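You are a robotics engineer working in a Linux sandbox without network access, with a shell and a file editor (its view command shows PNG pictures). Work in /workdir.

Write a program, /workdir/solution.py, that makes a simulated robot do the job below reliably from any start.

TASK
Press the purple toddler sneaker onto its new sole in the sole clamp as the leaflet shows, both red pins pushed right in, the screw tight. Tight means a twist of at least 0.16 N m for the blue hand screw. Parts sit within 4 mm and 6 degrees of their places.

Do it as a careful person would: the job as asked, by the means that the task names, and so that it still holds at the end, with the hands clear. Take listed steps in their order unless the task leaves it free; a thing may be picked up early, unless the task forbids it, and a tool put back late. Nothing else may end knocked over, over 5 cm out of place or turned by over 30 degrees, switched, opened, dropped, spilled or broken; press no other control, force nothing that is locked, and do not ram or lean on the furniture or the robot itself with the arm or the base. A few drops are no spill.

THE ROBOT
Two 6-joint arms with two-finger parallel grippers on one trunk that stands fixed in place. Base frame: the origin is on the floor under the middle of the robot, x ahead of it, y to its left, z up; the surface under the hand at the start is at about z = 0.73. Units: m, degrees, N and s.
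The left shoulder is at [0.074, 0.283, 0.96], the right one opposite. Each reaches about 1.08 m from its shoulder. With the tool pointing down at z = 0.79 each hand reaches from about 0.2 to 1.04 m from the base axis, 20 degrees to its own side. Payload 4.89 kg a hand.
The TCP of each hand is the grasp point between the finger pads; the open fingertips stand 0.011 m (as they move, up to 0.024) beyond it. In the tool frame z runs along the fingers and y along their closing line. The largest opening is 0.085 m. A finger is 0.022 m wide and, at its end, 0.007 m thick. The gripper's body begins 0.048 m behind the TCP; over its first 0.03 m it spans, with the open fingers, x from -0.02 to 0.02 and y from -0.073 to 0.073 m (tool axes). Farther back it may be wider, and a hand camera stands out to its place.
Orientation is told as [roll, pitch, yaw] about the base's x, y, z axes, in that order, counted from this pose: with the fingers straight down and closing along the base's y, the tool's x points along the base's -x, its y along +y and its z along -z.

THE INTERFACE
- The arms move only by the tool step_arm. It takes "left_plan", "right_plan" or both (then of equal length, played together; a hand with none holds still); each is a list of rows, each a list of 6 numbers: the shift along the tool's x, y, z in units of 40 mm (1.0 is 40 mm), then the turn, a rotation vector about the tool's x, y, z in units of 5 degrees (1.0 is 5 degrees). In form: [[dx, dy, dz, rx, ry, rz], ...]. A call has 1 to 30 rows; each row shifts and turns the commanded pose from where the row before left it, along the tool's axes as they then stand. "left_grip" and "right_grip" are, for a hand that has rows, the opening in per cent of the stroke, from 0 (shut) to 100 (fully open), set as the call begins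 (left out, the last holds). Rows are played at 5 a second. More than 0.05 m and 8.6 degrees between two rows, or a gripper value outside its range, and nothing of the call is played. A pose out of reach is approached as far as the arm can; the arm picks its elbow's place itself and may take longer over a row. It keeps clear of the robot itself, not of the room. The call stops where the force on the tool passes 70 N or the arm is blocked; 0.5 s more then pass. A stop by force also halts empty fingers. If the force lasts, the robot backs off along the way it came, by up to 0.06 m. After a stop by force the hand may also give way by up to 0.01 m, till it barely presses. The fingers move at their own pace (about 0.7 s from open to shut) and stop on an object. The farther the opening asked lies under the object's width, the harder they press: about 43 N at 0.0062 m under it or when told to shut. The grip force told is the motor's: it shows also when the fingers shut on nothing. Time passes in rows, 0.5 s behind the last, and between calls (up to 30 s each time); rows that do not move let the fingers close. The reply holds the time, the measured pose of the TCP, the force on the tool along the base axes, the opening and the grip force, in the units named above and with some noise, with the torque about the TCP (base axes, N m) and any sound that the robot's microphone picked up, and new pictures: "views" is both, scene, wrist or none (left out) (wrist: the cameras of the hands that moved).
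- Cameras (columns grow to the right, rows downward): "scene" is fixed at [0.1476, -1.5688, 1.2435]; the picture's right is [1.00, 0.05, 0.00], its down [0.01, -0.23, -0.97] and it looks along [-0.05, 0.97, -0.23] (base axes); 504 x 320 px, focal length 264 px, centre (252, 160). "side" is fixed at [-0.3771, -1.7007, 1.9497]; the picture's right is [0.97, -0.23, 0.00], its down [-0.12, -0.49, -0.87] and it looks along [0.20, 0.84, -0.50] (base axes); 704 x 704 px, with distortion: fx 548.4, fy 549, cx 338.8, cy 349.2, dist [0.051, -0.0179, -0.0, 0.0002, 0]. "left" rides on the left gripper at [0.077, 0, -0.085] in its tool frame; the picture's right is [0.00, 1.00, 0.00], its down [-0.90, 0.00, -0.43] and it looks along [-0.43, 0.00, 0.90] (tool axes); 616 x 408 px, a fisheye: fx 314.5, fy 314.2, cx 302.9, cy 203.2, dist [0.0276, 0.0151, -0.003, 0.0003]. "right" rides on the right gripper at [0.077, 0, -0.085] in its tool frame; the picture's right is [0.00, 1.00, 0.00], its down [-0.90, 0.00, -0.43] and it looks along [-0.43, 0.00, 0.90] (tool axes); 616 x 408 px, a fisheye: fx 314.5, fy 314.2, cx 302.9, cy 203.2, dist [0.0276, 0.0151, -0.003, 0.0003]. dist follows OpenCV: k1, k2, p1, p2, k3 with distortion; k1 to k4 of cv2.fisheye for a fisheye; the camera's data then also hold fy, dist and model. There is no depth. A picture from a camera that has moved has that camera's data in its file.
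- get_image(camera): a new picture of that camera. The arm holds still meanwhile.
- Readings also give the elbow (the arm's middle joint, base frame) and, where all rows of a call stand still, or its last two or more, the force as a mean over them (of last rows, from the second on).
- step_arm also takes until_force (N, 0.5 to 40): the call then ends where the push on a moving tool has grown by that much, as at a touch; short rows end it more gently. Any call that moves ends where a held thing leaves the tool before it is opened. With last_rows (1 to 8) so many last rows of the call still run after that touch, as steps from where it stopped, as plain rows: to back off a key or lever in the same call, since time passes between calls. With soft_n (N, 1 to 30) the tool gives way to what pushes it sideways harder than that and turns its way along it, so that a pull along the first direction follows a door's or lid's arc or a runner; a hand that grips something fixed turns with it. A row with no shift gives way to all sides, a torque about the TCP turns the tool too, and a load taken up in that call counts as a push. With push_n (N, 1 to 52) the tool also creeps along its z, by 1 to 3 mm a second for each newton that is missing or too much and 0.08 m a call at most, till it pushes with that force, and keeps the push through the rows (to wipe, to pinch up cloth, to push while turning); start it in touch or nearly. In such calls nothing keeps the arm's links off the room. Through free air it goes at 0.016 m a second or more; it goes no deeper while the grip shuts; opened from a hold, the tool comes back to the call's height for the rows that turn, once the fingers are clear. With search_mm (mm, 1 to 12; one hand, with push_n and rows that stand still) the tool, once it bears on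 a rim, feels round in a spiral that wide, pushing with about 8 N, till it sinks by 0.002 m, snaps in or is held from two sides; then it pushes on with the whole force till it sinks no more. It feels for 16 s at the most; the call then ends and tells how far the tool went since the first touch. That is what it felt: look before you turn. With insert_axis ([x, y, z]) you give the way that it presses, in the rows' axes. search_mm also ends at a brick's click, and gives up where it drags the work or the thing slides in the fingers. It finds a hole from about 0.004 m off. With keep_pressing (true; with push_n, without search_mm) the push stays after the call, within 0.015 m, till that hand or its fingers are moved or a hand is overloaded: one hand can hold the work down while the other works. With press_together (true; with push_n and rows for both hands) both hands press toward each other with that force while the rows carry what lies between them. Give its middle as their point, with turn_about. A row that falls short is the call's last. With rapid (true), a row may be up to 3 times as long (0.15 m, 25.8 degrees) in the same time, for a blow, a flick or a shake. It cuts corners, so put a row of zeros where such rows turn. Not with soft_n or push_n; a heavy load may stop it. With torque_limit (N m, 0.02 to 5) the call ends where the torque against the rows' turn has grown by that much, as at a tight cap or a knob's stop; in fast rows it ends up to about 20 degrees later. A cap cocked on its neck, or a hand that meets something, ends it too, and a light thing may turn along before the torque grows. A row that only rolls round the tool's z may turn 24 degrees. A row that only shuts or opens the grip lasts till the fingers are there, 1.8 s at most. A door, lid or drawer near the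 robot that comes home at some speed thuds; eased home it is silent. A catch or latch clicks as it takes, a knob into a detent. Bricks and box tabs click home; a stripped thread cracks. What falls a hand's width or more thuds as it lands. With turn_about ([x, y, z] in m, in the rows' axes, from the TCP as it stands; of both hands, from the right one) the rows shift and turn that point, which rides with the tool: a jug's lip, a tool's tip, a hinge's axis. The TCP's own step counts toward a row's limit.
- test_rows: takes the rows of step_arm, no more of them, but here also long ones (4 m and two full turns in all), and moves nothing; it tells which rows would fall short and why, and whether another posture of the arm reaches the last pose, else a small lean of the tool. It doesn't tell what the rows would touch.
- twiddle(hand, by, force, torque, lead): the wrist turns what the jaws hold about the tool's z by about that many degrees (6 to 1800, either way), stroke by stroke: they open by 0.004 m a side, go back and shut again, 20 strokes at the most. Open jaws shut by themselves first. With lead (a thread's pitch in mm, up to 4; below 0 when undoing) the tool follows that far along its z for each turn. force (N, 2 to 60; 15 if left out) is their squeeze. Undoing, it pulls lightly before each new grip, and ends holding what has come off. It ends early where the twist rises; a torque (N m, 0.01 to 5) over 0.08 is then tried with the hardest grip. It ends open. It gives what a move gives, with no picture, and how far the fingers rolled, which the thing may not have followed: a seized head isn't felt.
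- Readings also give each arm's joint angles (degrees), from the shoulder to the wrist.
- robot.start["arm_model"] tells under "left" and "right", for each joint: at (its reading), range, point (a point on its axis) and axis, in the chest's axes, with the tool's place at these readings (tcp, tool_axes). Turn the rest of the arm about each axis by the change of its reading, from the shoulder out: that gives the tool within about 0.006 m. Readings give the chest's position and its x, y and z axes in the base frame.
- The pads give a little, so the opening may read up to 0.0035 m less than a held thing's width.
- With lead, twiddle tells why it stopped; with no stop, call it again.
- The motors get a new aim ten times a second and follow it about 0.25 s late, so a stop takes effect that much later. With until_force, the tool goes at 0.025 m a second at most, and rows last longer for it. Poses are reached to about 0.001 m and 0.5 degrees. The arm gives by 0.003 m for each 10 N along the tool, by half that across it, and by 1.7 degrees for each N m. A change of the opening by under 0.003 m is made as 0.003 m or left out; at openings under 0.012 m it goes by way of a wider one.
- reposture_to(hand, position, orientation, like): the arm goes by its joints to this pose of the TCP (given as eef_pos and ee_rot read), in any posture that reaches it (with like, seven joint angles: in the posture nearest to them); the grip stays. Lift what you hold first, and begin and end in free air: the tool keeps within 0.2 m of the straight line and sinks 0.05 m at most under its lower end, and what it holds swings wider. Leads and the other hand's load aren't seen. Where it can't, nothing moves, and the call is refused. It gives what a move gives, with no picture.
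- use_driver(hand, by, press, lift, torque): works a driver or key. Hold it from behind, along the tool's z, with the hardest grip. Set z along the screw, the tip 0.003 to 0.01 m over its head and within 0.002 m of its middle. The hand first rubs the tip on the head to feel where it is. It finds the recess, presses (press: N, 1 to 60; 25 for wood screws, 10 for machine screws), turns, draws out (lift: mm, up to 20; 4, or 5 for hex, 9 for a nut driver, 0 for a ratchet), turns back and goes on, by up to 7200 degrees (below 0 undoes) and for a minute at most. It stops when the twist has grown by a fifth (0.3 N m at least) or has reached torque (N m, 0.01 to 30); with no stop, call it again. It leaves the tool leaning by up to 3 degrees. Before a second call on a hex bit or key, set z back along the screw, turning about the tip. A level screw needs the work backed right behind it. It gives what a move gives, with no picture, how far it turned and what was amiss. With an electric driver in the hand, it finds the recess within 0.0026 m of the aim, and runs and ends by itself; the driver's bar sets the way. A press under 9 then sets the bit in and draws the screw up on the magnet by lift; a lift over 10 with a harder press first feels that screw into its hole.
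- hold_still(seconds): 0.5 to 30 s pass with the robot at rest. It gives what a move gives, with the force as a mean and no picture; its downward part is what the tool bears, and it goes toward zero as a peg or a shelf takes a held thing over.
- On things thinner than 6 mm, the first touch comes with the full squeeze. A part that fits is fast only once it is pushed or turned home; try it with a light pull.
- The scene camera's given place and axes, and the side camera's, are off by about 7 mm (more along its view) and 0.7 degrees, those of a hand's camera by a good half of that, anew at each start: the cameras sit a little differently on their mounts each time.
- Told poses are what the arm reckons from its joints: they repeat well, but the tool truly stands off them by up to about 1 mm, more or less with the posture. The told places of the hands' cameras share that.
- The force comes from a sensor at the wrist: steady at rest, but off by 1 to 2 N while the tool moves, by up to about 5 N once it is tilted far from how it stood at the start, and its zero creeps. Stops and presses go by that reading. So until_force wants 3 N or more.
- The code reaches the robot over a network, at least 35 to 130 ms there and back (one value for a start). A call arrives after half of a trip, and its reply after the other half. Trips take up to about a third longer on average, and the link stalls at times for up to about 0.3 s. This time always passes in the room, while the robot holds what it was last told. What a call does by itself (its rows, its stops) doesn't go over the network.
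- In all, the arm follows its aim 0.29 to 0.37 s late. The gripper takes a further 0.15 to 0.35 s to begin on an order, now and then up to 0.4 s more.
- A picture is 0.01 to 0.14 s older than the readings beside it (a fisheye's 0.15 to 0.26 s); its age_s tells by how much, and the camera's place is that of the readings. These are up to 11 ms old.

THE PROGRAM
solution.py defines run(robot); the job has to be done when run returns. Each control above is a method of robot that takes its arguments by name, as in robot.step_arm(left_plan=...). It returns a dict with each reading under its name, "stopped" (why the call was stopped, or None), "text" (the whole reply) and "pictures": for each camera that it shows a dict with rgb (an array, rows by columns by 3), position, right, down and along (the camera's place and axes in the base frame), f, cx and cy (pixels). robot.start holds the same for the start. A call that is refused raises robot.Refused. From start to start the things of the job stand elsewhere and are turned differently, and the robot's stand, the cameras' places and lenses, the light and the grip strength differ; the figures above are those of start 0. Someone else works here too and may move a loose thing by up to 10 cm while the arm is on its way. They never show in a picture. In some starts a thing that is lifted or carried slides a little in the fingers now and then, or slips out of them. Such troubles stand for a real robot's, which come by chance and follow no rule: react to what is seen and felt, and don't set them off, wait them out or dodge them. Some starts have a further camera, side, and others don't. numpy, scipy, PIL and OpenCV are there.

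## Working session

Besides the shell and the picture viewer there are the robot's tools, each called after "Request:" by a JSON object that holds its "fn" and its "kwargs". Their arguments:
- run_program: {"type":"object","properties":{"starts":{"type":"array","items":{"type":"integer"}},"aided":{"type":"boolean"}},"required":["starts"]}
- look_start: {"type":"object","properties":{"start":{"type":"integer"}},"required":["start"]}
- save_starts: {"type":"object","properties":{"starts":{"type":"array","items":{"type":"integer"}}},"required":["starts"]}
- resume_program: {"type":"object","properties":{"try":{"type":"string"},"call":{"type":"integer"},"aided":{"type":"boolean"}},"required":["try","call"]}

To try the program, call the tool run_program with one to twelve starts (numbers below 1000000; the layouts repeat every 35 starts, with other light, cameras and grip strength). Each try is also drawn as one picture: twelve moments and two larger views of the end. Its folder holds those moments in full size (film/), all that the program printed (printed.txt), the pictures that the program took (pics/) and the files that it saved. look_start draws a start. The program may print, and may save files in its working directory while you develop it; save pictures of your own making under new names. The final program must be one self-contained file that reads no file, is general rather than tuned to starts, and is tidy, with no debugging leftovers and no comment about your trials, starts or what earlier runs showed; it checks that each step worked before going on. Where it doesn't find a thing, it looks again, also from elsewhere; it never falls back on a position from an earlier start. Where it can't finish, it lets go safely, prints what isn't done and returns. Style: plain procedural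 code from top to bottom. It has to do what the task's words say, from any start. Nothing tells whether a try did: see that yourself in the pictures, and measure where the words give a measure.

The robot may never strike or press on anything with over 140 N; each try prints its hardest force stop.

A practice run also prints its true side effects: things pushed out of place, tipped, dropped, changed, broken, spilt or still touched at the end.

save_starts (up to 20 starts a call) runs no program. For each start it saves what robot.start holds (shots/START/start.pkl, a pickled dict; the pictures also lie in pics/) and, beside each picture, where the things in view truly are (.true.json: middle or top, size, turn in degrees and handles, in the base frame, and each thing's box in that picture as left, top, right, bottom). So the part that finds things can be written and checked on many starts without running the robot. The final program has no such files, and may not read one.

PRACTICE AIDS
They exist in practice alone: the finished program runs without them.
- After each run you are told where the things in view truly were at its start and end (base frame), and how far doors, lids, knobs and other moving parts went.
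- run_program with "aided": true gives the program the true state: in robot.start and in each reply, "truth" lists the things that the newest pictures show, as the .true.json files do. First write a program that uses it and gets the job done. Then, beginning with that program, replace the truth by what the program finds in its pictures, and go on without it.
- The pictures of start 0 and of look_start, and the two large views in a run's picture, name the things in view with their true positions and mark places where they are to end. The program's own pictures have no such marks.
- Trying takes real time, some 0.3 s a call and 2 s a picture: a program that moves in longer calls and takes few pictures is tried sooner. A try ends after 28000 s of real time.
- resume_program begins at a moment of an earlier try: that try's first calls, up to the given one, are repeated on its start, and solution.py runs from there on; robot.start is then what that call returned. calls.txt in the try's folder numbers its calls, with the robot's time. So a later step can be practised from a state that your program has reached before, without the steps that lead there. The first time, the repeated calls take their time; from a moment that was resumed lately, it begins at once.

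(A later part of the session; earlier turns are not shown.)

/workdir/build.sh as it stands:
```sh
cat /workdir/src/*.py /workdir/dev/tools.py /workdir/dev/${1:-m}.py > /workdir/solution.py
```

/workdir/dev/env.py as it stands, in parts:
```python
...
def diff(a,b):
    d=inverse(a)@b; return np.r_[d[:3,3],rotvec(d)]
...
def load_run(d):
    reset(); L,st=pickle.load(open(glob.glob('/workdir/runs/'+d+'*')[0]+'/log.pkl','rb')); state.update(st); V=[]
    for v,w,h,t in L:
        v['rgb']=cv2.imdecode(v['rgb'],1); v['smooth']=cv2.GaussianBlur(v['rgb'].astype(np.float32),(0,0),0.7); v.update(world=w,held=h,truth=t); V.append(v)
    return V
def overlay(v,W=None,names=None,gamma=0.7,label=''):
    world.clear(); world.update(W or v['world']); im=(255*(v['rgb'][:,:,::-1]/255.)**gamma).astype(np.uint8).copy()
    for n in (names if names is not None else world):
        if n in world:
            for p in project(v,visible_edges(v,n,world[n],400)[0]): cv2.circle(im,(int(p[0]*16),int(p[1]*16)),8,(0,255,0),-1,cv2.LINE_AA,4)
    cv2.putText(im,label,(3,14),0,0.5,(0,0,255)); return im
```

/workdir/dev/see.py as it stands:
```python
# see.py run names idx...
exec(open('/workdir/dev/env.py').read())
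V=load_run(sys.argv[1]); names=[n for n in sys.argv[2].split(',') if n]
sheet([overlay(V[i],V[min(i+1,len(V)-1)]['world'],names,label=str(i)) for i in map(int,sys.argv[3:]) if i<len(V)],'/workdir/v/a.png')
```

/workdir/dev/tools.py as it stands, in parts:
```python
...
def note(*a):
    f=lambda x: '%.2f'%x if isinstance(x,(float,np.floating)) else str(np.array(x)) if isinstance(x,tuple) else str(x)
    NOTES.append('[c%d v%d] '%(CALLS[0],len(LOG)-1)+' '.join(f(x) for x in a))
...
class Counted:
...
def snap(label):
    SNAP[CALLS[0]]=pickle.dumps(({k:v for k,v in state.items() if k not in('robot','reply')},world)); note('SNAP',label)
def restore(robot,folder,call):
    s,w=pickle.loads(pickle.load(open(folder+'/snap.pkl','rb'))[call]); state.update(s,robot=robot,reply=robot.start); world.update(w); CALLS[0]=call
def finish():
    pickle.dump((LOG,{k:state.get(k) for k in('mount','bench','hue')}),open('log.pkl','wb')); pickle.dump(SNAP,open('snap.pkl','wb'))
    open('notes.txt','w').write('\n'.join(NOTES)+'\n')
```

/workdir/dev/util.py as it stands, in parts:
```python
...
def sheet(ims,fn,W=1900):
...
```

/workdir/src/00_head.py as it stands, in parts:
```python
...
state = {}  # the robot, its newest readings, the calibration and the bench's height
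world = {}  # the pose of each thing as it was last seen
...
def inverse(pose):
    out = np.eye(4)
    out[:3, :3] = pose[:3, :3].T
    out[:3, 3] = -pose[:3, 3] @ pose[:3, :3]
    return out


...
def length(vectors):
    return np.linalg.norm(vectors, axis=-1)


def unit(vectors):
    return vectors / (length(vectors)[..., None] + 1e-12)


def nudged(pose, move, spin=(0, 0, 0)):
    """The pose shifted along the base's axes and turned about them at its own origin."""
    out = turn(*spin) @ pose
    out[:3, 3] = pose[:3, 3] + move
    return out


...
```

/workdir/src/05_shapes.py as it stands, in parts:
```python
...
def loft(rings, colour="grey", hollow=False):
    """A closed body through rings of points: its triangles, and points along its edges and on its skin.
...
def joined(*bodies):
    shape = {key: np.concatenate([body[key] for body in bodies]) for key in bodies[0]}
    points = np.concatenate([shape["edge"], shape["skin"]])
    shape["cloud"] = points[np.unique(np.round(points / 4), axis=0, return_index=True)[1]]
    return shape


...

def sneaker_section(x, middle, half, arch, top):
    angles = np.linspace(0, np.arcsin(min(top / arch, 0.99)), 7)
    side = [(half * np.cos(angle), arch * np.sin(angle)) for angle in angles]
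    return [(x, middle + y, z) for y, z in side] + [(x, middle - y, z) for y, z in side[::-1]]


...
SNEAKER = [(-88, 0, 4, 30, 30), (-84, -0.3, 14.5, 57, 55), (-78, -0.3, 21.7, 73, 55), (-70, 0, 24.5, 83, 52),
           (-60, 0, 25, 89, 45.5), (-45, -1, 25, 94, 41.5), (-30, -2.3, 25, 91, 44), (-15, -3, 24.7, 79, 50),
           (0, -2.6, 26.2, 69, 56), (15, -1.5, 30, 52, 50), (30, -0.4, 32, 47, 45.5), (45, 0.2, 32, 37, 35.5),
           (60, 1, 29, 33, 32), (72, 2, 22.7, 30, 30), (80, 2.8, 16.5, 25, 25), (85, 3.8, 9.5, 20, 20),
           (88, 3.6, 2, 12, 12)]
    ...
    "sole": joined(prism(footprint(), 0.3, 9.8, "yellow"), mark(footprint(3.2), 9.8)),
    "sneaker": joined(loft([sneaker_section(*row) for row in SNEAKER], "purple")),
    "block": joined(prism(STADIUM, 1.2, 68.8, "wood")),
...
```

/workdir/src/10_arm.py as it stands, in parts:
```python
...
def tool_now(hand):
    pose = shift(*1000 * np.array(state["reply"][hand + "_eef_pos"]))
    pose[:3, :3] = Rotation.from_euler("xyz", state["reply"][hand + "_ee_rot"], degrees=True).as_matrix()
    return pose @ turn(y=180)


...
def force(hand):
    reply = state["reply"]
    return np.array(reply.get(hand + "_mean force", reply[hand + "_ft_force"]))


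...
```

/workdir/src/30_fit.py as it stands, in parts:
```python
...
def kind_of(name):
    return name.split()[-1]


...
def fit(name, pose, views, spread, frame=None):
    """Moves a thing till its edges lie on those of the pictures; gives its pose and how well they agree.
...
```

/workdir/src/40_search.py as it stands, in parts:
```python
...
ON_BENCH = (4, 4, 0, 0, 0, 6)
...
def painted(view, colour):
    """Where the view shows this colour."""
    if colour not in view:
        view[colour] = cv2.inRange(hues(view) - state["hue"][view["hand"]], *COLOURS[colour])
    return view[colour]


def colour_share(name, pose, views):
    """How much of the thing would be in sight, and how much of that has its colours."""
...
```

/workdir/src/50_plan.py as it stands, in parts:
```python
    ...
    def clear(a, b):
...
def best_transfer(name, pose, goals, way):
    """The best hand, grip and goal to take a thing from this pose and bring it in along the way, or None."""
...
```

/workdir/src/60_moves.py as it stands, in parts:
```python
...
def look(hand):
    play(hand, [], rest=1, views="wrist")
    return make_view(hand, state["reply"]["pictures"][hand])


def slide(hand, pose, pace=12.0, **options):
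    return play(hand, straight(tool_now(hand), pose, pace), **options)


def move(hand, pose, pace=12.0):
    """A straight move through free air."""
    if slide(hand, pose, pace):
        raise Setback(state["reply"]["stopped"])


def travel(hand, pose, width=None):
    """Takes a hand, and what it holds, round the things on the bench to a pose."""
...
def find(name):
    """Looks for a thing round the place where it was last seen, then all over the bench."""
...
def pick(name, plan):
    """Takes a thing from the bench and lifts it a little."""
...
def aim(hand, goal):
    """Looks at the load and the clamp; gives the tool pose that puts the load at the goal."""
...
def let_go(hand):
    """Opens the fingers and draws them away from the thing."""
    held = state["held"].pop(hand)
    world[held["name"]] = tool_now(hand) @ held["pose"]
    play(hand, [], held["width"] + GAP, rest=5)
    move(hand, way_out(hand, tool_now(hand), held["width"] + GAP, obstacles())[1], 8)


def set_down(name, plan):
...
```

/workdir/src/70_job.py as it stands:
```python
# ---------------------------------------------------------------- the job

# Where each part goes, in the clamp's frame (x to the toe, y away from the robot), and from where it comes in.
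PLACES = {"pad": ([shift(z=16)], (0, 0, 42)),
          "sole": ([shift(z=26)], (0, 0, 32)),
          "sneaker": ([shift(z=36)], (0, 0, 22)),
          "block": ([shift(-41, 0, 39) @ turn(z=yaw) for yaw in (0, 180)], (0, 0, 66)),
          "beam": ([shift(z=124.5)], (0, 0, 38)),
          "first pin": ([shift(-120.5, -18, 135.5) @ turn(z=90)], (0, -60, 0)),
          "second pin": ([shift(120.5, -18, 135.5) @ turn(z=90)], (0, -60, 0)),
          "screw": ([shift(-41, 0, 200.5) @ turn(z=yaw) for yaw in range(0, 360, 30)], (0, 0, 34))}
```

View /workdir/v/a.png

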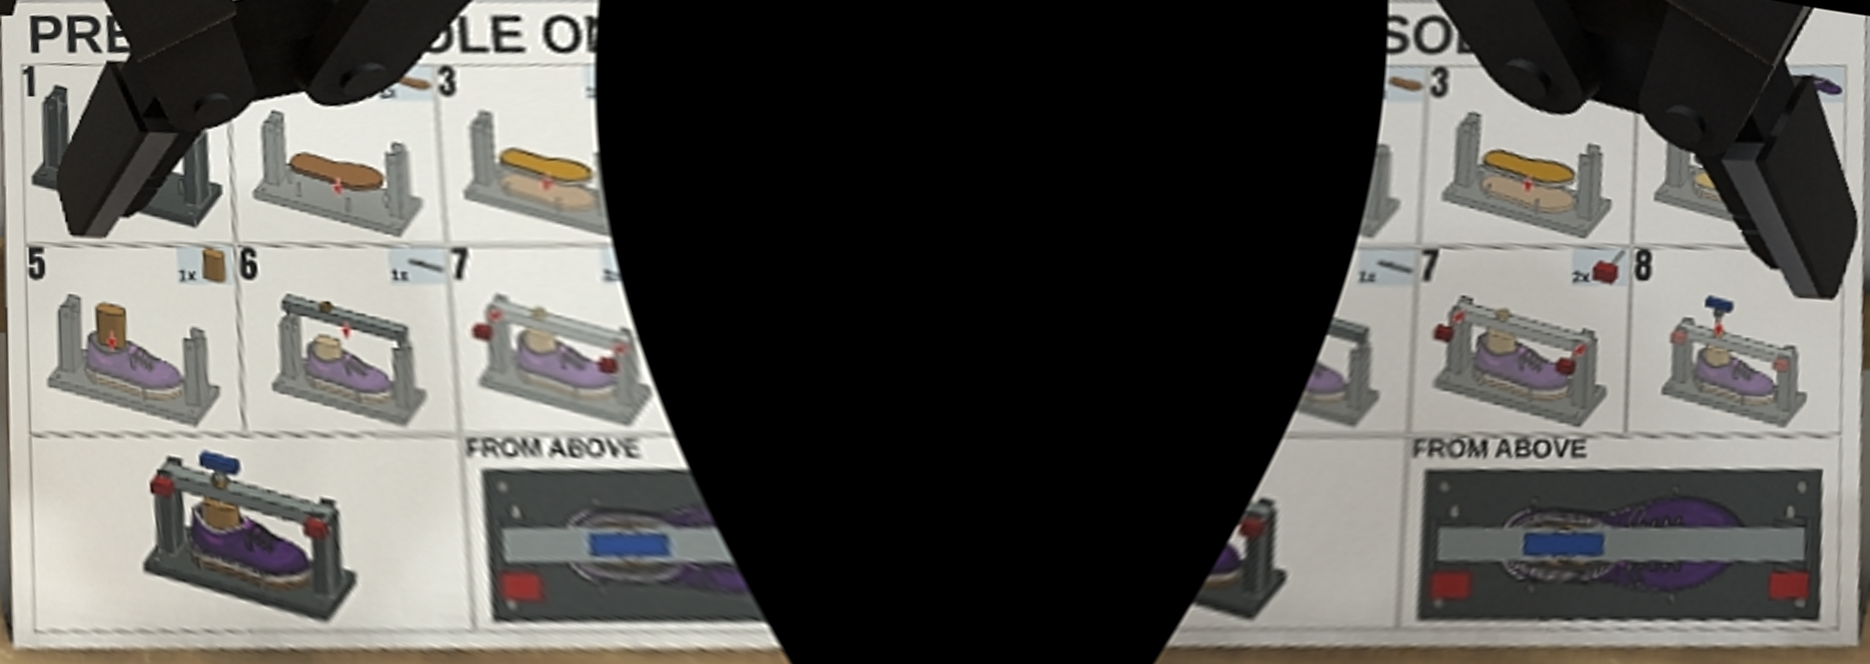

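```bash
cd /workdir/dev && cat > /tmp/a.py <<'E'
exec(open('env.py').read())
V=load_run('010')
ims=[]
for i in (28,29,30,31,32):
    v=V[i]; world.clear(); world.update(V[32]['world'])
    p,a=fit('sneaker',world['sneaker'],[v],ON_BENCH); print(i,a,colour_share('sneaker',p,[v]),diff(world['sneaker'],p))
    if i>=30: ims+= [overlay(v,V[32]['world'],['sneaker'])]
for i in (30,31,32): ims.append(painted(V[i],'purple'))
sheet(ims,'/workdir/v/a.png')
E
python /tmp/a.py
```

```text
28 0.48030955248351115 (np.float64(0.6124562825533215), np.float64(0.4342871213300341)) [ 0.09 -0.41  0.    0.    0.   -0.2 ]
29 0.5998955420925367 (np.float64(0.9976770103765102), np.float64(0.6290164943123828)) [-0.26 -0.25  0.    0.    0.    0.04]
30 0.6114849600332761 (np.float64(0.9978432798910559), np.float64(0.5765301970553489)) [ 0.15 -0.19  0.    0.    0.   -0.12]
31 0.650020702875692 (np.float64(0.9959700576764766), np.float64(0.5526771591272507)) [-0.13  0.23  0.    0.    0.    0.02]
32 0.49641580743127406 (np.float64(0.9780290681920646), np.float64(0.35709231124633306)) [-0.33  0.18  0.    0.    0.   -0.18]
```

View /workdir/v/a.png

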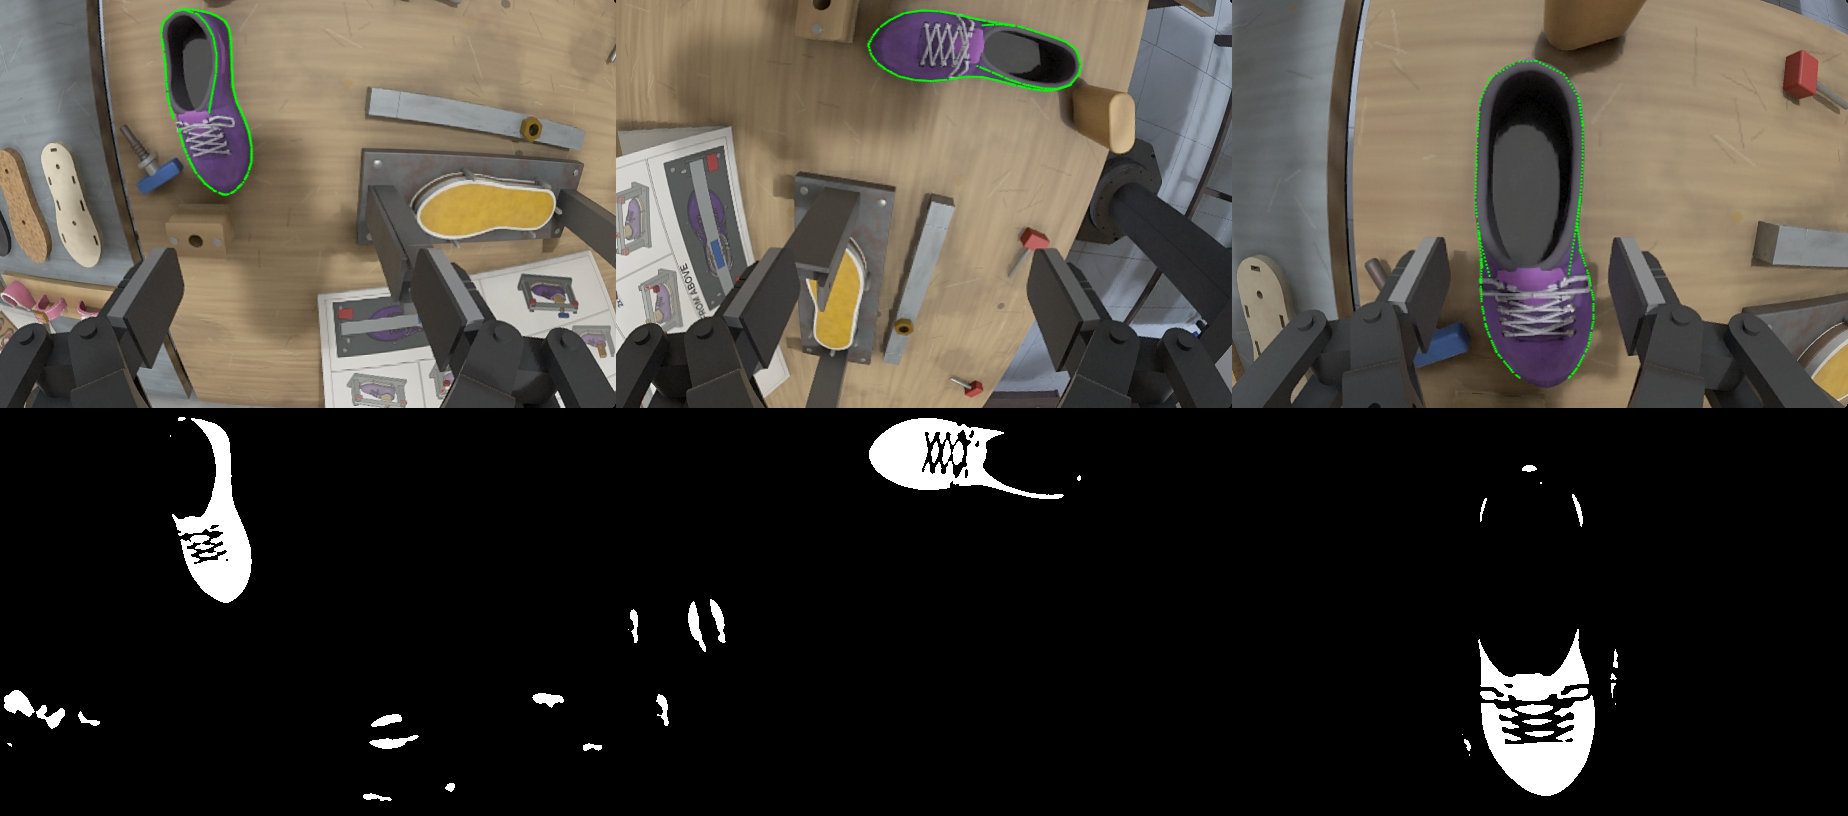

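```bash
cd /workdir && python - <<'E'
import re
p='src/05_shapes.py'; s=open(p).read()
s=s.replace('''def sneaker_section(x, middle, half, arch, top):
    angles = np.linspace(0, np.arcsin(min(top / arch, 0.99)), 7)
    side = [(half * np.cos(angle), arch * np.sin(angle)) for angle in angles]
    return [(x, middle + y, z) for y, z in side] + [(x, middle - y, z) for y, z in side[::-1]]
''','''def sneaker_body():
    rings = []
    for x, middle, half, arch, top in SNEAKER:
        side = [(half * np.cos(angle), arch * np.sin(angle)) for angle in np.linspace(0, np.arcsin(min(top / arch, 0.99)), 7)]
        rings.append([(x, middle + y, z) for y, z in side] + [(x, middle - y, z) for y, z in side[::-1]])
    body = loft(rings, "purple")
    body["colour"][(body["skin"][:, 0] < -5) & (body["normal"][:, 2] > 0.5)] = "grey"
    return body
''').replace('joined(loft([sneaker_section(*row) for row in SNEAKER], "purple"))','joined(sneaker_body())')
open(p,'w').write(s)
E
cat >> dev/tools.py <<'E'
KIND={'shaped foam pad':'pad','small white sole':'sole','purple toddler sneaker':'sneaker','wooden pressing block':'block','cross beam':'beam','red lock pin':'pin','blue hand screw':'screw'}
def tru(name):
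    return [(np.array(t['centre'])*1000,t.get('yaw'),t.get('tilt')) for t in state['reply'].get('truth') or [] if KIND.get(t['name'])==kind_of(name)]
E
cat > dev/m2.py <<'E'
def run(robot):
    robot=Counted(robot)
    restore(robot,'/workdir/runs/010_start10',73)
    try:
        for name in list(PLACES)[2:5]:
            snap(name)
            goals,way=PLACES[name]
            for k in range(3):
                plan=best_transfer(name,world[name],[world['clamp']@g for g in goals],world['clamp'][:3,:3]@way)
                try: pick(name,plan); break
                except Setback as e: note(e); find(name)
            state['plan']=plan; snap('held')
            set_down(name,plan); note(tru(name))
        snap('end')
    except Exception as e:
        import traceback; note(traceback.format_exc())
    finish()
E
sh build.sh m2; cd dev; python /tmp/a.py
```

```text
28 0.48030955248351115 (np.float64(0.6124562825533215), np.float64(0.8928601577835434)) [ 0.09 -0.41  0.    0.    0.   -0.2 ]
29 0.5998955420925367 (np.float64(0.9976770103765102), np.float64(0.878536882291846)) [-0.26 -0.25  0.    0.    0.    0.04]
30 0.6114849600332761 (np.float64(0.9978432798910559), np.float64(0.8894746095521404)) [ 0.15 -0.19  0.    0.    0.   -0.12]
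31 0.650020702875692 (np.float64(0.9959700576764766), np.float64(0.8919761106022898)) [-0.13  0.23  0.    0.    0.    0.02]
32 0.49641580743127406 (np.float64(0.9780290681920646), np.float64(0.8696154822206271)) [-0.33  0.18  0.    0.    0.   -0.18]
```

Request:
{"fn": "resume_program", "kwargs": {"try": "010_start10", "call": 73, "aided": true}}

```text
start 10: the program ran to its end; ended at 330 s after 69 calls; force stops 0; side effects: none; picture: runs/011_start10/film.png
truly, at the start (base frame, m): shaped foam pad middle [0.746, 0.384, 0.735], turned -179.0 degrees; small white sole middle [0.825, 0.232, 0.735], turned 22.0 degrees; purple toddler sneaker middle [0.795, -0.219, 0.758], turned 0.0 degrees; wooden pressing block middle [0.636, -0.279, 0.765], turned -68.0 degrees; cross beam middle [0.77, -0.029, 0.745], turned -94.0 degrees; red lock pin middle [0.653, 0.159, 0.739], turned -122.0 degrees; red lock pin middle [0.653, -0.106, 0.739], turned -14.0 degrees; blue hand screw middle [0.808, -0.382, 0.742], turned 117.0 degrees; small polishing brush middle [0.74, 0.465, 0.741], turned 0.0 degrees
truly, at the end (base frame, m): shaped foam pad middle [0.861, -0.019, 0.751], turned -91.0 degrees; small white sole middle [0.86, -0.02, 0.761], turned -90.0 degrees; purple toddler sneaker middle [0.861, -0.018, 0.794], turned -91.0 degrees; wooden pressing block middle [0.86, 0.021, 0.809], turned -90.0 degrees; cross beam middle [0.86, -0.021, 0.869], turned -90.0 degrees; red lock pin middle [0.653, 0.159, 0.739], turned -122.0 degrees; red lock pin middle [0.653, -0.106, 0.739], turned -14.0 degrees; blue hand screw middle [0.808, -0.382, 0.742], turned 117.0 degrees; press leaflet middle [1.064, 0.018, 0.863], turned -84.0 degrees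; small polishing brush middle [0.74, 0.465, 0.741], turned 0.0 degrees; blue kit box inner wall middle [0.653, 0.7, 0.731], turned to 0.0 degrees (shut 90.0, open 0.0); blue kit box front wall middle [0.704, 0.7, 0.731], turned to -0.0 degrees (shut 90.0, open 0.0); blue kit box right side middle [0.793, 0.581, 0.731], turned to 0.0 degrees (shut 90.0, open 0.0)
truly, parts that move: blue kit box right front ear turns from 90 (shut) to 0 (open) degrees: -0 at the start, -0 to -0 on the way, -0 at the end; blue kit box inner wall turns from 90 (shut) to 0 (open) degrees: 0 at the start, 0 to 0 on the way, 0 at the end; blue kit box wall top turns from 90 (shut) to 0 (open) degrees: -0 at the start, -0 to -0 on the way, -0 at the end; blue kit box front wall turns from 90 (shut) to 0 (open) degrees: -0 at the start, -0 to -0 on the way, -0 at the end; blue kit box right side turns from 90 (shut) to 0 (open) degrees: 0 at the start, 0 to 0 on the way, 0 at the end; blue kit box right back ear turns from 90 (shut) to 0 (open) degrees: 0 at the start, 0 to 0 on the way, 0 at the end; blue kit box right lid wing turns from 90 (shut) to 0 (open) degrees: 0 at the start, 0 to 0 on the way, 0 at the end
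```

```bash
cd /workdir; sed 's/the force on the tool changed.*tool got//' runs/011_start10/notes.txt; tail -3 runs/011_start10/calls.txt | cut -c1-200
```

```text
[c73 v-1] SNAP sneaker
[c77 v0] pick sneaker 0.00 [ 1.39  3.1   0.    0.    0.   -2.66]
[c77 v0] the sneaker is no longer where it was
[c83 v3] find sneaker 0.55
[c85 v4] pick sneaker 0.44 [-0.31  0.21  0.    0.    0.   -0.22]
[c88 v5]   down 0.27 [-0.27  0.28  0.    0.    0.    0.2 ] [ 0.05  0.36 -0.33 -0.25 -0.1  -0.41] [-0.54 -0.12 -0.71]
[c89 v5]   shut 49.20 19.70 [-0.61 -0.14  1.47]
[c91 v6]   load 0.38 [0.68 0.88] [ 5.07 -2.32 -5.77 -1.7  -5.43  0.35] 48.90
[c91 v6] SNAP held
[c93 v7]   load 0.35 [0.69 0.86] [-0.97  0.11 -1.72 -0.37  0.95  0.65] 48.90
[c93 v7]   clamp 0.46 [ 0.09  0.39 -0.33  0.01  0.01 -0.02]
[c95 v8]   load 0.35 [0.7  0.85] [-0.25 -0.49 -0.92 -0.22  0.81 -0.03] 48.90
[c95 v8]   clamp 0.47 [ 0.21  0.44 -0.29  0.01  0.01 -0.02]
[c98 v8]   placed None [-0.68  0.03 -2.38] [-0.8  1.3  0.6]
[c99 v9]   load 0.34 [0.69 0.87] [ 0.19  0.22  0.7  -0.14 -0.57  0.03] 48.90
[c99 v9]   clamp 0.43 [ 0.11  0.4  -0.54  0.03 -0.02 -0.01]
[c102 v10]   after 0.48 [-2.55  1.59  1.59  1.14  0.91 -1.  ]
[c102 v10] [(array([861., -18., 794.]), -91.0, 0)]
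[c102 v10] SNAP block
[c106 v11] pick block 0.50 [-0.84  0.37  0.    0.    0.    1.01]
[c109 v12]   down 0.49 [ 0.53  0.09  0.    0.    0.   -0.19] [ 0.12 -0.24 -0.61  0.25 -0.1   0.13] [-0.14  0.28 -0.23]
[c110 v12]   shut 27.30 24.80 [-0.11  0.29 -0.17]
[c112 v13]   load 0.60 [0.99 0.92] [ 0.86  0.3  -0.76  0.08 -1.    0.02] 27.30
[c112 v13] SNAP held
[c115 v14]   load 0.57 [0.98 0.92] [-0.82 -0.36 -5.19 -0.13  0.78  0.05] 26.70
[c115 v14]   clamp 0.48 [ 0.04  0.22 -0.19  0.02 -0.01 -0.05]
[c117 v15]   load 0.55 [0.99 0.92] [ 0.65  0.29 -0.36  0.01  0.09 -0.08] 26.70
[c117 v15]   clamp 0.46 [-0.31  0.27 -0.12  0.04 -0.   -0.03]
[c120 v15]   placed stopped in row 2 (right hand):  [-0.09  0.51  5.11] [-0.6  0.1  0.9]
[c121 v16]   load 0.59 [0.74 0.9 ] [-0.53  0.2   0.17  0.14 -0.85  0.12] 26.70
[c121 v16]   clamp 0.53 [ 0.23  0.03 -0.54 -0.01 -0.02 -0.07]
[c124 v17]   after 0.53 [ 1.79  0.18  4.21  0.07 -0.86  0.21]
[c124 v17] [(array([860.,  21., 809.]), -90.0, 0)]
[c124 v17] SNAP beam
[c126 v18] pick beam 0.63 [ 0.26 -0.22  0.    0.    0.   -0.03]
[c129 v19]   down 0.60 [ 0.6  -0.17  0.    0.    0.   -0.03] [ 1.02 -0.06 -0.35 -0.29 -0.1   0.29] [-0.62  0.08  0.41]
[c130 v19]   shut 24.00 24.70 [-0.3   0.15  0.49]
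[c132 v20]   load 0.67 [0.79 0.92] [-1.2  -0.49 -0.95 -0.32 -0.02 -0.01] 24.00
[c132 v20] SNAP held
[c134 v21]   load 0.65 [0.79 0.9 ] [-0.12  0.54  0.28 -0.1   0.06  0.01] 24.00
[c134 v21]   clamp 0.55 [-0.13  0.64 -0.08 -0.   -0.01 -0.06]
[c136 v22]   load 0.65 [0.79 0.9 ] [-0.11  0.01 -0.    0.01 -0.   -0.  ] 24.00
[c136 v22]   clamp 0.55 [-0.14  0.64 -0.08 -0.   -0.01 -0.06]
[c138 v22]   placed stopped in row 12 (right hand):  [ 0.01 -0.14  6.88] [-0.2  0.5 -2.5]
[c139 v23]   load 0.63 [0.81 0.91] [ 0.09 -0.45  0.28  0.02 -2.59  0.09] 24.00
[c139 v23]   clamp 0.48 [-0.19  0.34 -0.01  0.01 -0.01 -0.05]
[c142 v24]   after 0.69 [ 0.5   0.1  -0.45  0.1  -0.05 -0.29]
[c142 v24] [(array([860., -21., 869.]), -90.0, 0)]
[c142 v24] SNAP end
140 326.8 s step_arm
141 328.9 s step_arm
142 329.8 s step_arm
```

```bash
cd /workdir && python dev/see.py 011 sneaker,block,beam 5 6 9 10 15 16 22 23 24
```

```text
(no output)
```

View /workdir/v/a.png

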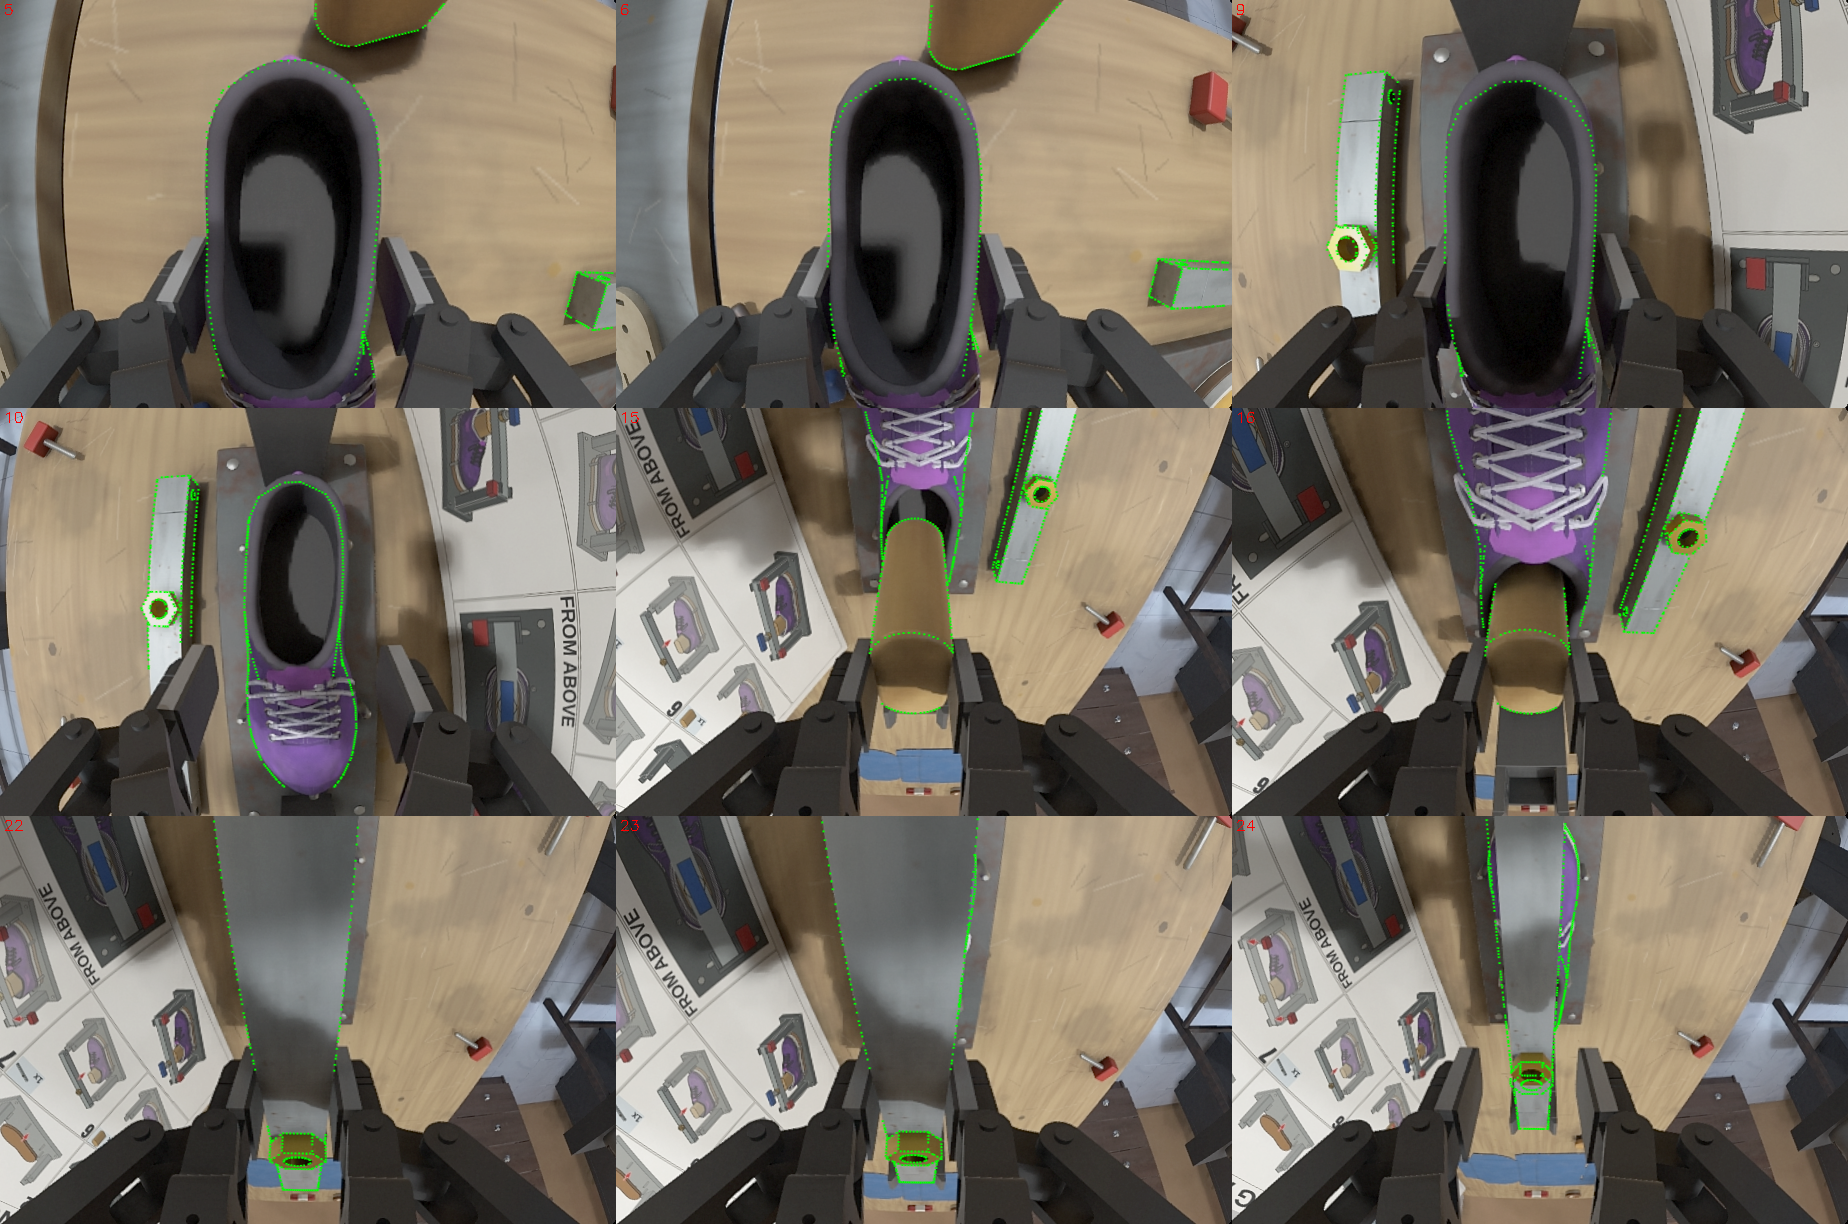

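```bash
cd /workdir && sed -i 's/shift(-41, 0, 39)/shift(-41, 0, 44)/; s/(0, 0, 66))/(0, 0, 62))/' src/70_job.py && cat > dev/m2.py <<'E'
def run(robot):
    robot=Counted(robot)
    restore(robot,'/workdir/runs/011_start10',142)
    for n in list(PLACES)[:5]: world[n]=world['clamp']@PLACES[n][0][0]
    try:
        for name in list(PLACES)[5:8]:
            snap(name)
            goals,way=PLACES[name]
            for k in range(3):
                plan=best_transfer(name,world[name],[world['clamp']@g for g in goals],world['clamp'][:3,:3]@way)
                try: pick(name,plan); break
                except Setback as e: note(e); find(name)
            state['plan']=plan; snap('held')
            hand, way = plan["hand"], plan["way"]
            note(plan['width'],(plan['goal']@plan['grip'])[:3,2])
            travel(hand, nudged(plan["goal"], way) @ inverse(state["held"][hand]["pose"]))
            for _ in range(2):
                end = aim(hand, plan["goal"])
                move(hand, nudged(end, way))
            snap('before'); note(force(hand))
            for d in list(np.arange(length(way)-8,0,-4))+[0,-2,-4]:
                st=slide(hand,nudged(end,unit(way)*d),1,until_force=10,rest=2)
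                note(d,bool(st),tool_now(hand)[:3,3]-end[:3,3],force(hand),state['reply'][hand+'_ft_torque'])
                if st or length(force(hand))>30: break
            aim(hand, plan["goal"])
            let_go(hand)
            view = look(hand)
            pose, agreement = fit(name, plan["goal"], [view], (3, 3, 3, 3, 3, 3))
            note("  after", agreement, diff(plan["goal"], pose)); note(tru(name)); world[name]=pose
        snap('end')
    except Exception as e:
        import traceback; note(traceback.format_exc())
    finish()
E
sh build.sh m2
```

```text
(no output)
```

Request:
{"fn": "resume_program", "kwargs": {"try": "011_start10", "call": 142, "aided": true}}

```text
start 10: the program ran to its end; ended at 526 s after 100 calls; force stops 0; side effects: none; picture: runs/012_start10/film.png
truly, at the start (base frame, m): shaped foam pad middle [0.746, 0.384, 0.735], turned -179.0 degrees; small white sole middle [0.825, 0.232, 0.735], turned 22.0 degrees; purple toddler sneaker middle [0.795, -0.219, 0.758], turned 0.0 degrees; wooden pressing block middle [0.636, -0.279, 0.765], turned -68.0 degrees; cross beam middle [0.77, -0.029, 0.745], turned -94.0 degrees; red lock pin middle [0.653, 0.159, 0.739], turned -122.0 degrees; red lock pin middle [0.653, -0.106, 0.739], turned -14.0 degrees; blue hand screw middle [0.808, -0.382, 0.742], turned 117.0 degrees; small polishing brush middle [0.74, 0.465, 0.741], turned 0.0 degrees
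truly, at the end (base frame, m): shaped foam pad middle [0.861, -0.019, 0.751], turned -91.0 degrees; small white sole middle [0.86, -0.02, 0.761], turned -90.0 degrees; purple toddler sneaker middle [0.861, -0.018, 0.794], turned -91.0 degrees; wooden pressing block middle [0.86, 0.02, 0.809], turned -90.0 degrees; cross beam middle [0.86, -0.02, 0.869], turned -90.0 degrees; red lock pin middle [0.855, -0.14, 0.865], turned -90.0 degrees; red lock pin middle [0.856, 0.1, 0.865], turned -90.0 degrees; blue hand screw middle [0.86, 0.021, 0.897], turned 89.0 degrees; press leaflet middle [1.064, 0.018, 0.863], turned -84.0 degrees; small polishing brush middle [0.74, 0.465, 0.741], turned 0.0 degrees; blue kit box right front ear middle [0.702, 0.581, 0.731], turned to -0.0 degrees (shut 90.0, open 0.0); blue kit box inner wall middle [0.653, 0.7, 0.731], turned to 0.0 degrees (shut 90.0, open 0.0); blue kit box front wall middle [0.704, 0.7, 0.731], turned to -0.0 degrees (shut 90.0, open 0.0); blue kit box right side middle [0.793, 0.581, 0.731], turned to 0.0 degrees (shut 90.0, open 0.0)
truly, parts that move: blue kit box right front ear turns from 90 (shut) to 0 (open) degrees: -0 at the start, -0 to -0 on the way, -0 at the end; blue kit box inner wall turns from 90 (shut) to 0 (open) degrees: 0 at the start, 0 to 0 on the way, 0 at the end; blue kit box front wall turns from 90 (shut) to 0 (open) degrees: -0 at the start, -0 to -0 on the way, -0 at the end; blue kit box right side turns from 90 (shut) to 0 (open) degrees: 0 at the start, 0 to 0 on the way, 0 at the end
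```

```bash
cd /workdir; sed 's/the force on the tool changed.*tool got//' runs/012_start10/notes.txt
```

```text
[c142 v-1] SNAP first pin
[c146 v0] pick first pin 0.56 [-0.96  0.79  0.    0.    0.   -0.48]
[c149 v1]   down 0.52 [ 0.07  0.3   0.    0.    0.   -0.38] [-0.26 -0.45  0.12  0.4  -0.2  -0.04] [-0.94 -0.8   0.48]
[c150 v1]   shut 27.90 24.60 [-1.04 -0.77  0.53]
[c152 v2]   load 0.56 [0.9  0.94] [ 1.16  0.26 -1.85  0.08  0.71  0.09] 27.90
[c152 v2] SNAP held
[c152 v2] 28 [ 0.  0. -1.]
[c154 v3]   load 0.59 [0.89 0.95] [-0.67  0.35  0.43  0.14 -0.48  0.12] 27.90
[c154 v3]   clamp 0.60 [ 0.12 -0.23 -0.42 -0.02  0.04  0.  ]
[c156 v4]   load 0.59 [0.89 0.95] [-0.27  0.06  0.06  0.04 -0.03 -0.09] 27.90
[c156 v4]   clamp 0.59 [ 0.18 -0.31 -0.57 -0.02  0.05 -0.01]
[c157 v4] SNAP before
[c157 v4] [-0.8 -0.8 -0.8]
[c158 v4] 52.00 False [-51.98   0.22  -0.27] [-1.64 -0.8  -0.68] [0.11, -0.23, 0.04]
[c159 v4] 48.00 False [-47.68  -0.38   0.43] [-1.32 -0.93 -0.52] [0.08, -0.18, 0.06]
[c160 v4] 44.00 False [-44.78   0.62   0.03] [-2.1  -1.51 -1.37] [0.12, -0.14, 0.03]
[c161 v4] 40.00 False [-41.48   0.12  -1.07] [-8.03 -1.08 -1.68] [0.08, -0.07, 0.04]
[c162 v4] 36.00 False [-35.98  -0.68  -0.37] [-8.01 -1.01 -2.3 ] [-0.03, 0.0, 0.0]
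[c163 v4] 32.00 False [-32.58  -0.18  -0.37] [-7.5  -3.38 -3.3 ] [0.09, 0.1, -0.07]
[c164 v4] 28.00 False [-27.88  -0.68  -0.37] [-8.17 -1.74 -3.94] [0.07, 0.09, -0.01]
[c165 v4] 24.00 False [-23.38   0.52   0.13] [-7.93 -1.5  -3.28] [0.05, 0.04, 0.02]
[c166 v4] 20.00 False [-20.78   0.12   0.43] [-9.25 -1.3  -4.9 ] [0.13, 0.02, 0.04]
[c167 v4] 16.00 False [-15.58   0.22   0.23] [-8.62 -1.56 -2.58] [0.14, -0.09, 0.01]
[c168 v4] 12.00 False [-12.08   0.12  -0.07] [-7.7  -1.59 -2.68] [0.08, 0.02, 0.01]
[c169 v4] 8.00 False [-8.08  0.02  0.13] [-8.12 -1.12 -2.91] [0.19, 0.04, 0.05]
[c170 v4] 4.00 False [-3.98  0.22 -0.07] [-8.62 -0.73 -2.27] [0.11, -0.05, 0.06]
[c171 v4] 0 False [ 0.12  0.02 -0.17] [-8.38  0.96 -2.24] [0.13, -0.04, 0.11]
[c172 v4] -2 False [ 0.22  0.12 -0.17] [-14.42   0.37  -3.57] [0.12, -0.07, 0.2]
[c173 v4] -4 False [ 0.62  0.02 -0.17] [-22.68   3.08  -2.3 ] [0.14, 0.06, 0.13]
[c174 v5]   load 0.64 [0.73 0.94] [-0.16  0.04 -0.31  0.03  1.29  0.17] 27.90
[c174 v5]   clamp 0.56 [ 0.44 -0.21 -0.28  0.01  0.06 -0.08]
[c177 v6]   after 0.65 [-1.1  -0.51  1.33 -0.16  0.91 -0.07]
[c177 v6] [(array([653., 159., 739.]), -122.0, 0), (array([856., 100., 865.]), -90.0, 1)]
[c177 v6] SNAP second pin
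[c182 v7] pick second pin 0.56 [-0.54  0.84  0.    0.    0.   -0.36]
[c185 v8]   down 0.48 [-0.26  0.3   0.    0.    0.   -0.07] [-0.05 -0.32 -0.88 -0.3  -0.3   0.33] [0.19 0.55 0.21]
[c186 v8]   shut 27.90 24.90 [0.2  0.6  0.28]
[c188 v9]   load 0.59 [0.91 0.93] [ 1.19  0.06 -2.94 -0.07 -0.84 -0.01] 27.90
[c188 v9] SNAP held
[c188 v9] 28 [ 0.  0. -1.]
[c190 v10]   load 0.56 [0.9  0.95] [ 0.17  0.23  0.11 -0.02  0.76  0.12] 27.90
[c190 v10]   clamp 0.57 [-0.97 -0.13 -0.33  0.01 -0.01 -0.09]
[c192 v11]   load 0.55 [0.9  0.95] [-0.13 -0.13  0.08 -0.21  0.17 -0.13] 27.90
[c192 v11]   clamp 0.56 [-0.77 -0.2  -0.5   0.02 -0.02 -0.07]
[c193 v11] SNAP before
[c193 v11] [-0.4  0.7 -0.3]
[c194 v11] 52.00 False [-51.67  -1.14  -0.26] [-0.07  0.66 -0.27] [-0.12, -0.02, 0.0]
[c195 v11] 48.00 False [-48.07   0.56   0.14] [-0.25 -0.13 -0.5 ] [0.06, -0.08, -0.02]
[c196 v11] 44.00 False [-44.37   0.16  -0.26] [-0.33  0.3  -1.03] [-0.05, 0.09, 0.0]
[c197 v11] 40.00 False [-40.97   0.16  -0.66] [-3.49 -0.61 -2.7 ] [-0.03, 0.12, -0.05]
[c198 v11] 36.00 False [-35.97   0.16  -0.56] [-3.28  0.31 -2.85] [-0.06, 0.22, -0.01]
[c199 v11] 32.00 False [-32.57   0.16  -0.56] [-3.67  0.33 -4.83] [-0.01, 0.24, -0.02]
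[c200 v11] 28.00 False [-27.87   0.26  -0.36] [-4.43 -0.04 -4.91] [-0.01, 0.22, -0.01]
[c201 v11] 24.00 False [-23.97  -0.24  -0.46] [-4.14  1.13 -4.3 ] [0.06, 0.2, 0.08]
[c202 v11] 20.00 False [-20.27  -0.04  -0.16] [-4.41  1.39 -5.98] [0.0, 0.3, 0.07]
[c203 v11] 16.00 False [-15.87  -0.14  -0.26] [-5.26  1.86 -6.87] [-0.01, 0.22, 0.08]
[c204 v11] 12.00 False [-11.47   0.16  -0.46] [-4.11  0.74 -5.75] [0.01, 0.18, 0.04]
[c205 v11] 8.00 False [-8.37  0.06 -0.46] [-5.66  1.98 -8.08] [-0.04, 0.24, 0.07]
[c206 v11] 4.00 False [-4.77 -0.34 -0.36] [-5.94  0.05 -8.62] [-0.01, 0.2, -0.01]
[c207 v11] 0 False [ 0.53  0.06 -0.56] [ -6.94   0.12 -10.23] [-0.06, 0.25, -0.04]
[c208 v11] -2 False [ 0.63  0.16 -0.46] [-10.65  -0.35 -10.33] [-0.03, 0.16, -0.08]
[c209 v11] -4 True [ 0.73  0.16 -0.36] [-1.2  0.5 -0.2] [-0.05, 0.0, -0.01]
[c210 v12]   load 0.64 [0.74 0.94] [-0.49  0.03  0.16 -0.08  0.72  0.11] 27.90
[c210 v12]   clamp 0.56 [-0.88 -0.23 -0.41  0.04 -0.01 -0.01]
[c213 v13]   after 0.62 [-1.49  1.08 -0.29 -0.09 -0.16 -0.21]
[c213 v13] [(array([ 856., -140.,  865.]), -90.0, 1), (array([856., 100., 865.]), -90.0, 1)]
[c213 v13] SNAP screw
[c215 v14] pick screw 0.43 [-0.04  0.87 -0.31 -0.37  0.    0.05]
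[c218 v15]   down 0.37 [-0.03 -0.13 -0.21  0.09 -0.   -0.01] [-0.14  0.74 -0.44  0.12 -0.   -0.17] [-0.18 -0.01  0.1 ]
[c219 v15]   shut 56.10 24.70 [-0.11  0.23  0.02]
[c221 v16]   load 0.43 [0.87 0.83] [-1.07 -0.53  0.02  0.4   0.15  0.54] 56.10
[c221 v16] SNAP held
[c221 v16] 56 [1. 0. 0.]
[c225 v17]   load 0.45 [0.89 0.85] [-1.29  0.45 -0.27 -0.28  2.87  0.15] 56.10
[c225 v17]   clamp 0.18 [ 0.21  0.12 -0.04  0.    0.01 -0.01]
[c227 v18]   load 0.45 [0.89 0.82] [ 0.4  -0.    0.27  0.04  0.33 -0.11] 56.10
[c227 v18]   clamp 0.19 [ 0.21  0.06 -0.07  0.    0.   -0.01]
[c228 v18] SNAP before
[c228 v18] [ 0.  -0.3  0.4]
[c229 v18] 26.00 False [-0.26 -0.02 25.52] [-0.53 -0.47 -0.07] [0.16, 0.26, 0.0]
[c230 v18] 22.00 False [-0.06 -0.02 22.32] [-0.37 -0.26  0.04] [0.16, 0.3, -0.02]
[c231 v18] 18.00 False [-0.16 -0.22 17.82] [ 0.21 -0.31 -0.31] [0.17, 0.24, -0.1]
[c232 v18] 14.00 False [-0.16  0.68 14.32] [ 0.21 -0.44  0.09] [0.16, 0.28, -0.04]
[c233 v18] 10.00 False [0.54 0.58 8.92] [-0.26 -0.16 -0.36] [0.17, 0.24, -0.09]
[c234 v18] 6.00 False [ 0.54 -0.52  6.72] [-0.09 -0.2   0.04] [0.15, 0.28, -0.09]
[c235 v18] 2.00 False [-0.56  0.48  1.72] [ 0.24 -0.33 -0.17] [0.16, 0.25, -0.03]
[c236 v18] 0 False [-0.36 -0.52  0.52] [ 0.12 -0.26  0.15] [0.17, 0.29, -0.07]
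[c237 v18] -2 False [-0.36  0.18 -1.98] [-0.3  -0.52 -0.05] [0.18, 0.24, -0.06]
[c238 v18] -4 False [ 0.84  0.38 -4.78] [ 0.3  -0.51 -1.78] [0.19, 0.29, -0.05]
[c239 v19]   load 0.46 [0.76 0.84] [-0.95 -0.05  0.58  0.18  1.2  -0.16] 56.10
[c239 v19]   clamp 0.34 [ 0.38 -0.05  0.07 -0.    0.01 -0.01]
[c242 v20]   after 0.53 [-1.32 -0.29 -4.96  0.07  1.38 -0.07]
[c242 v20] [(array([860.,  21., 897.]), 89.0, 0)]
[c242 v20] SNAP end
```

```bash
cd /workdir && python dev/see.py 012 "first pin,second pin,screw,beam,clamp" 2 4 6 11 13 15 18 19 20
```

```text
(no output)
```

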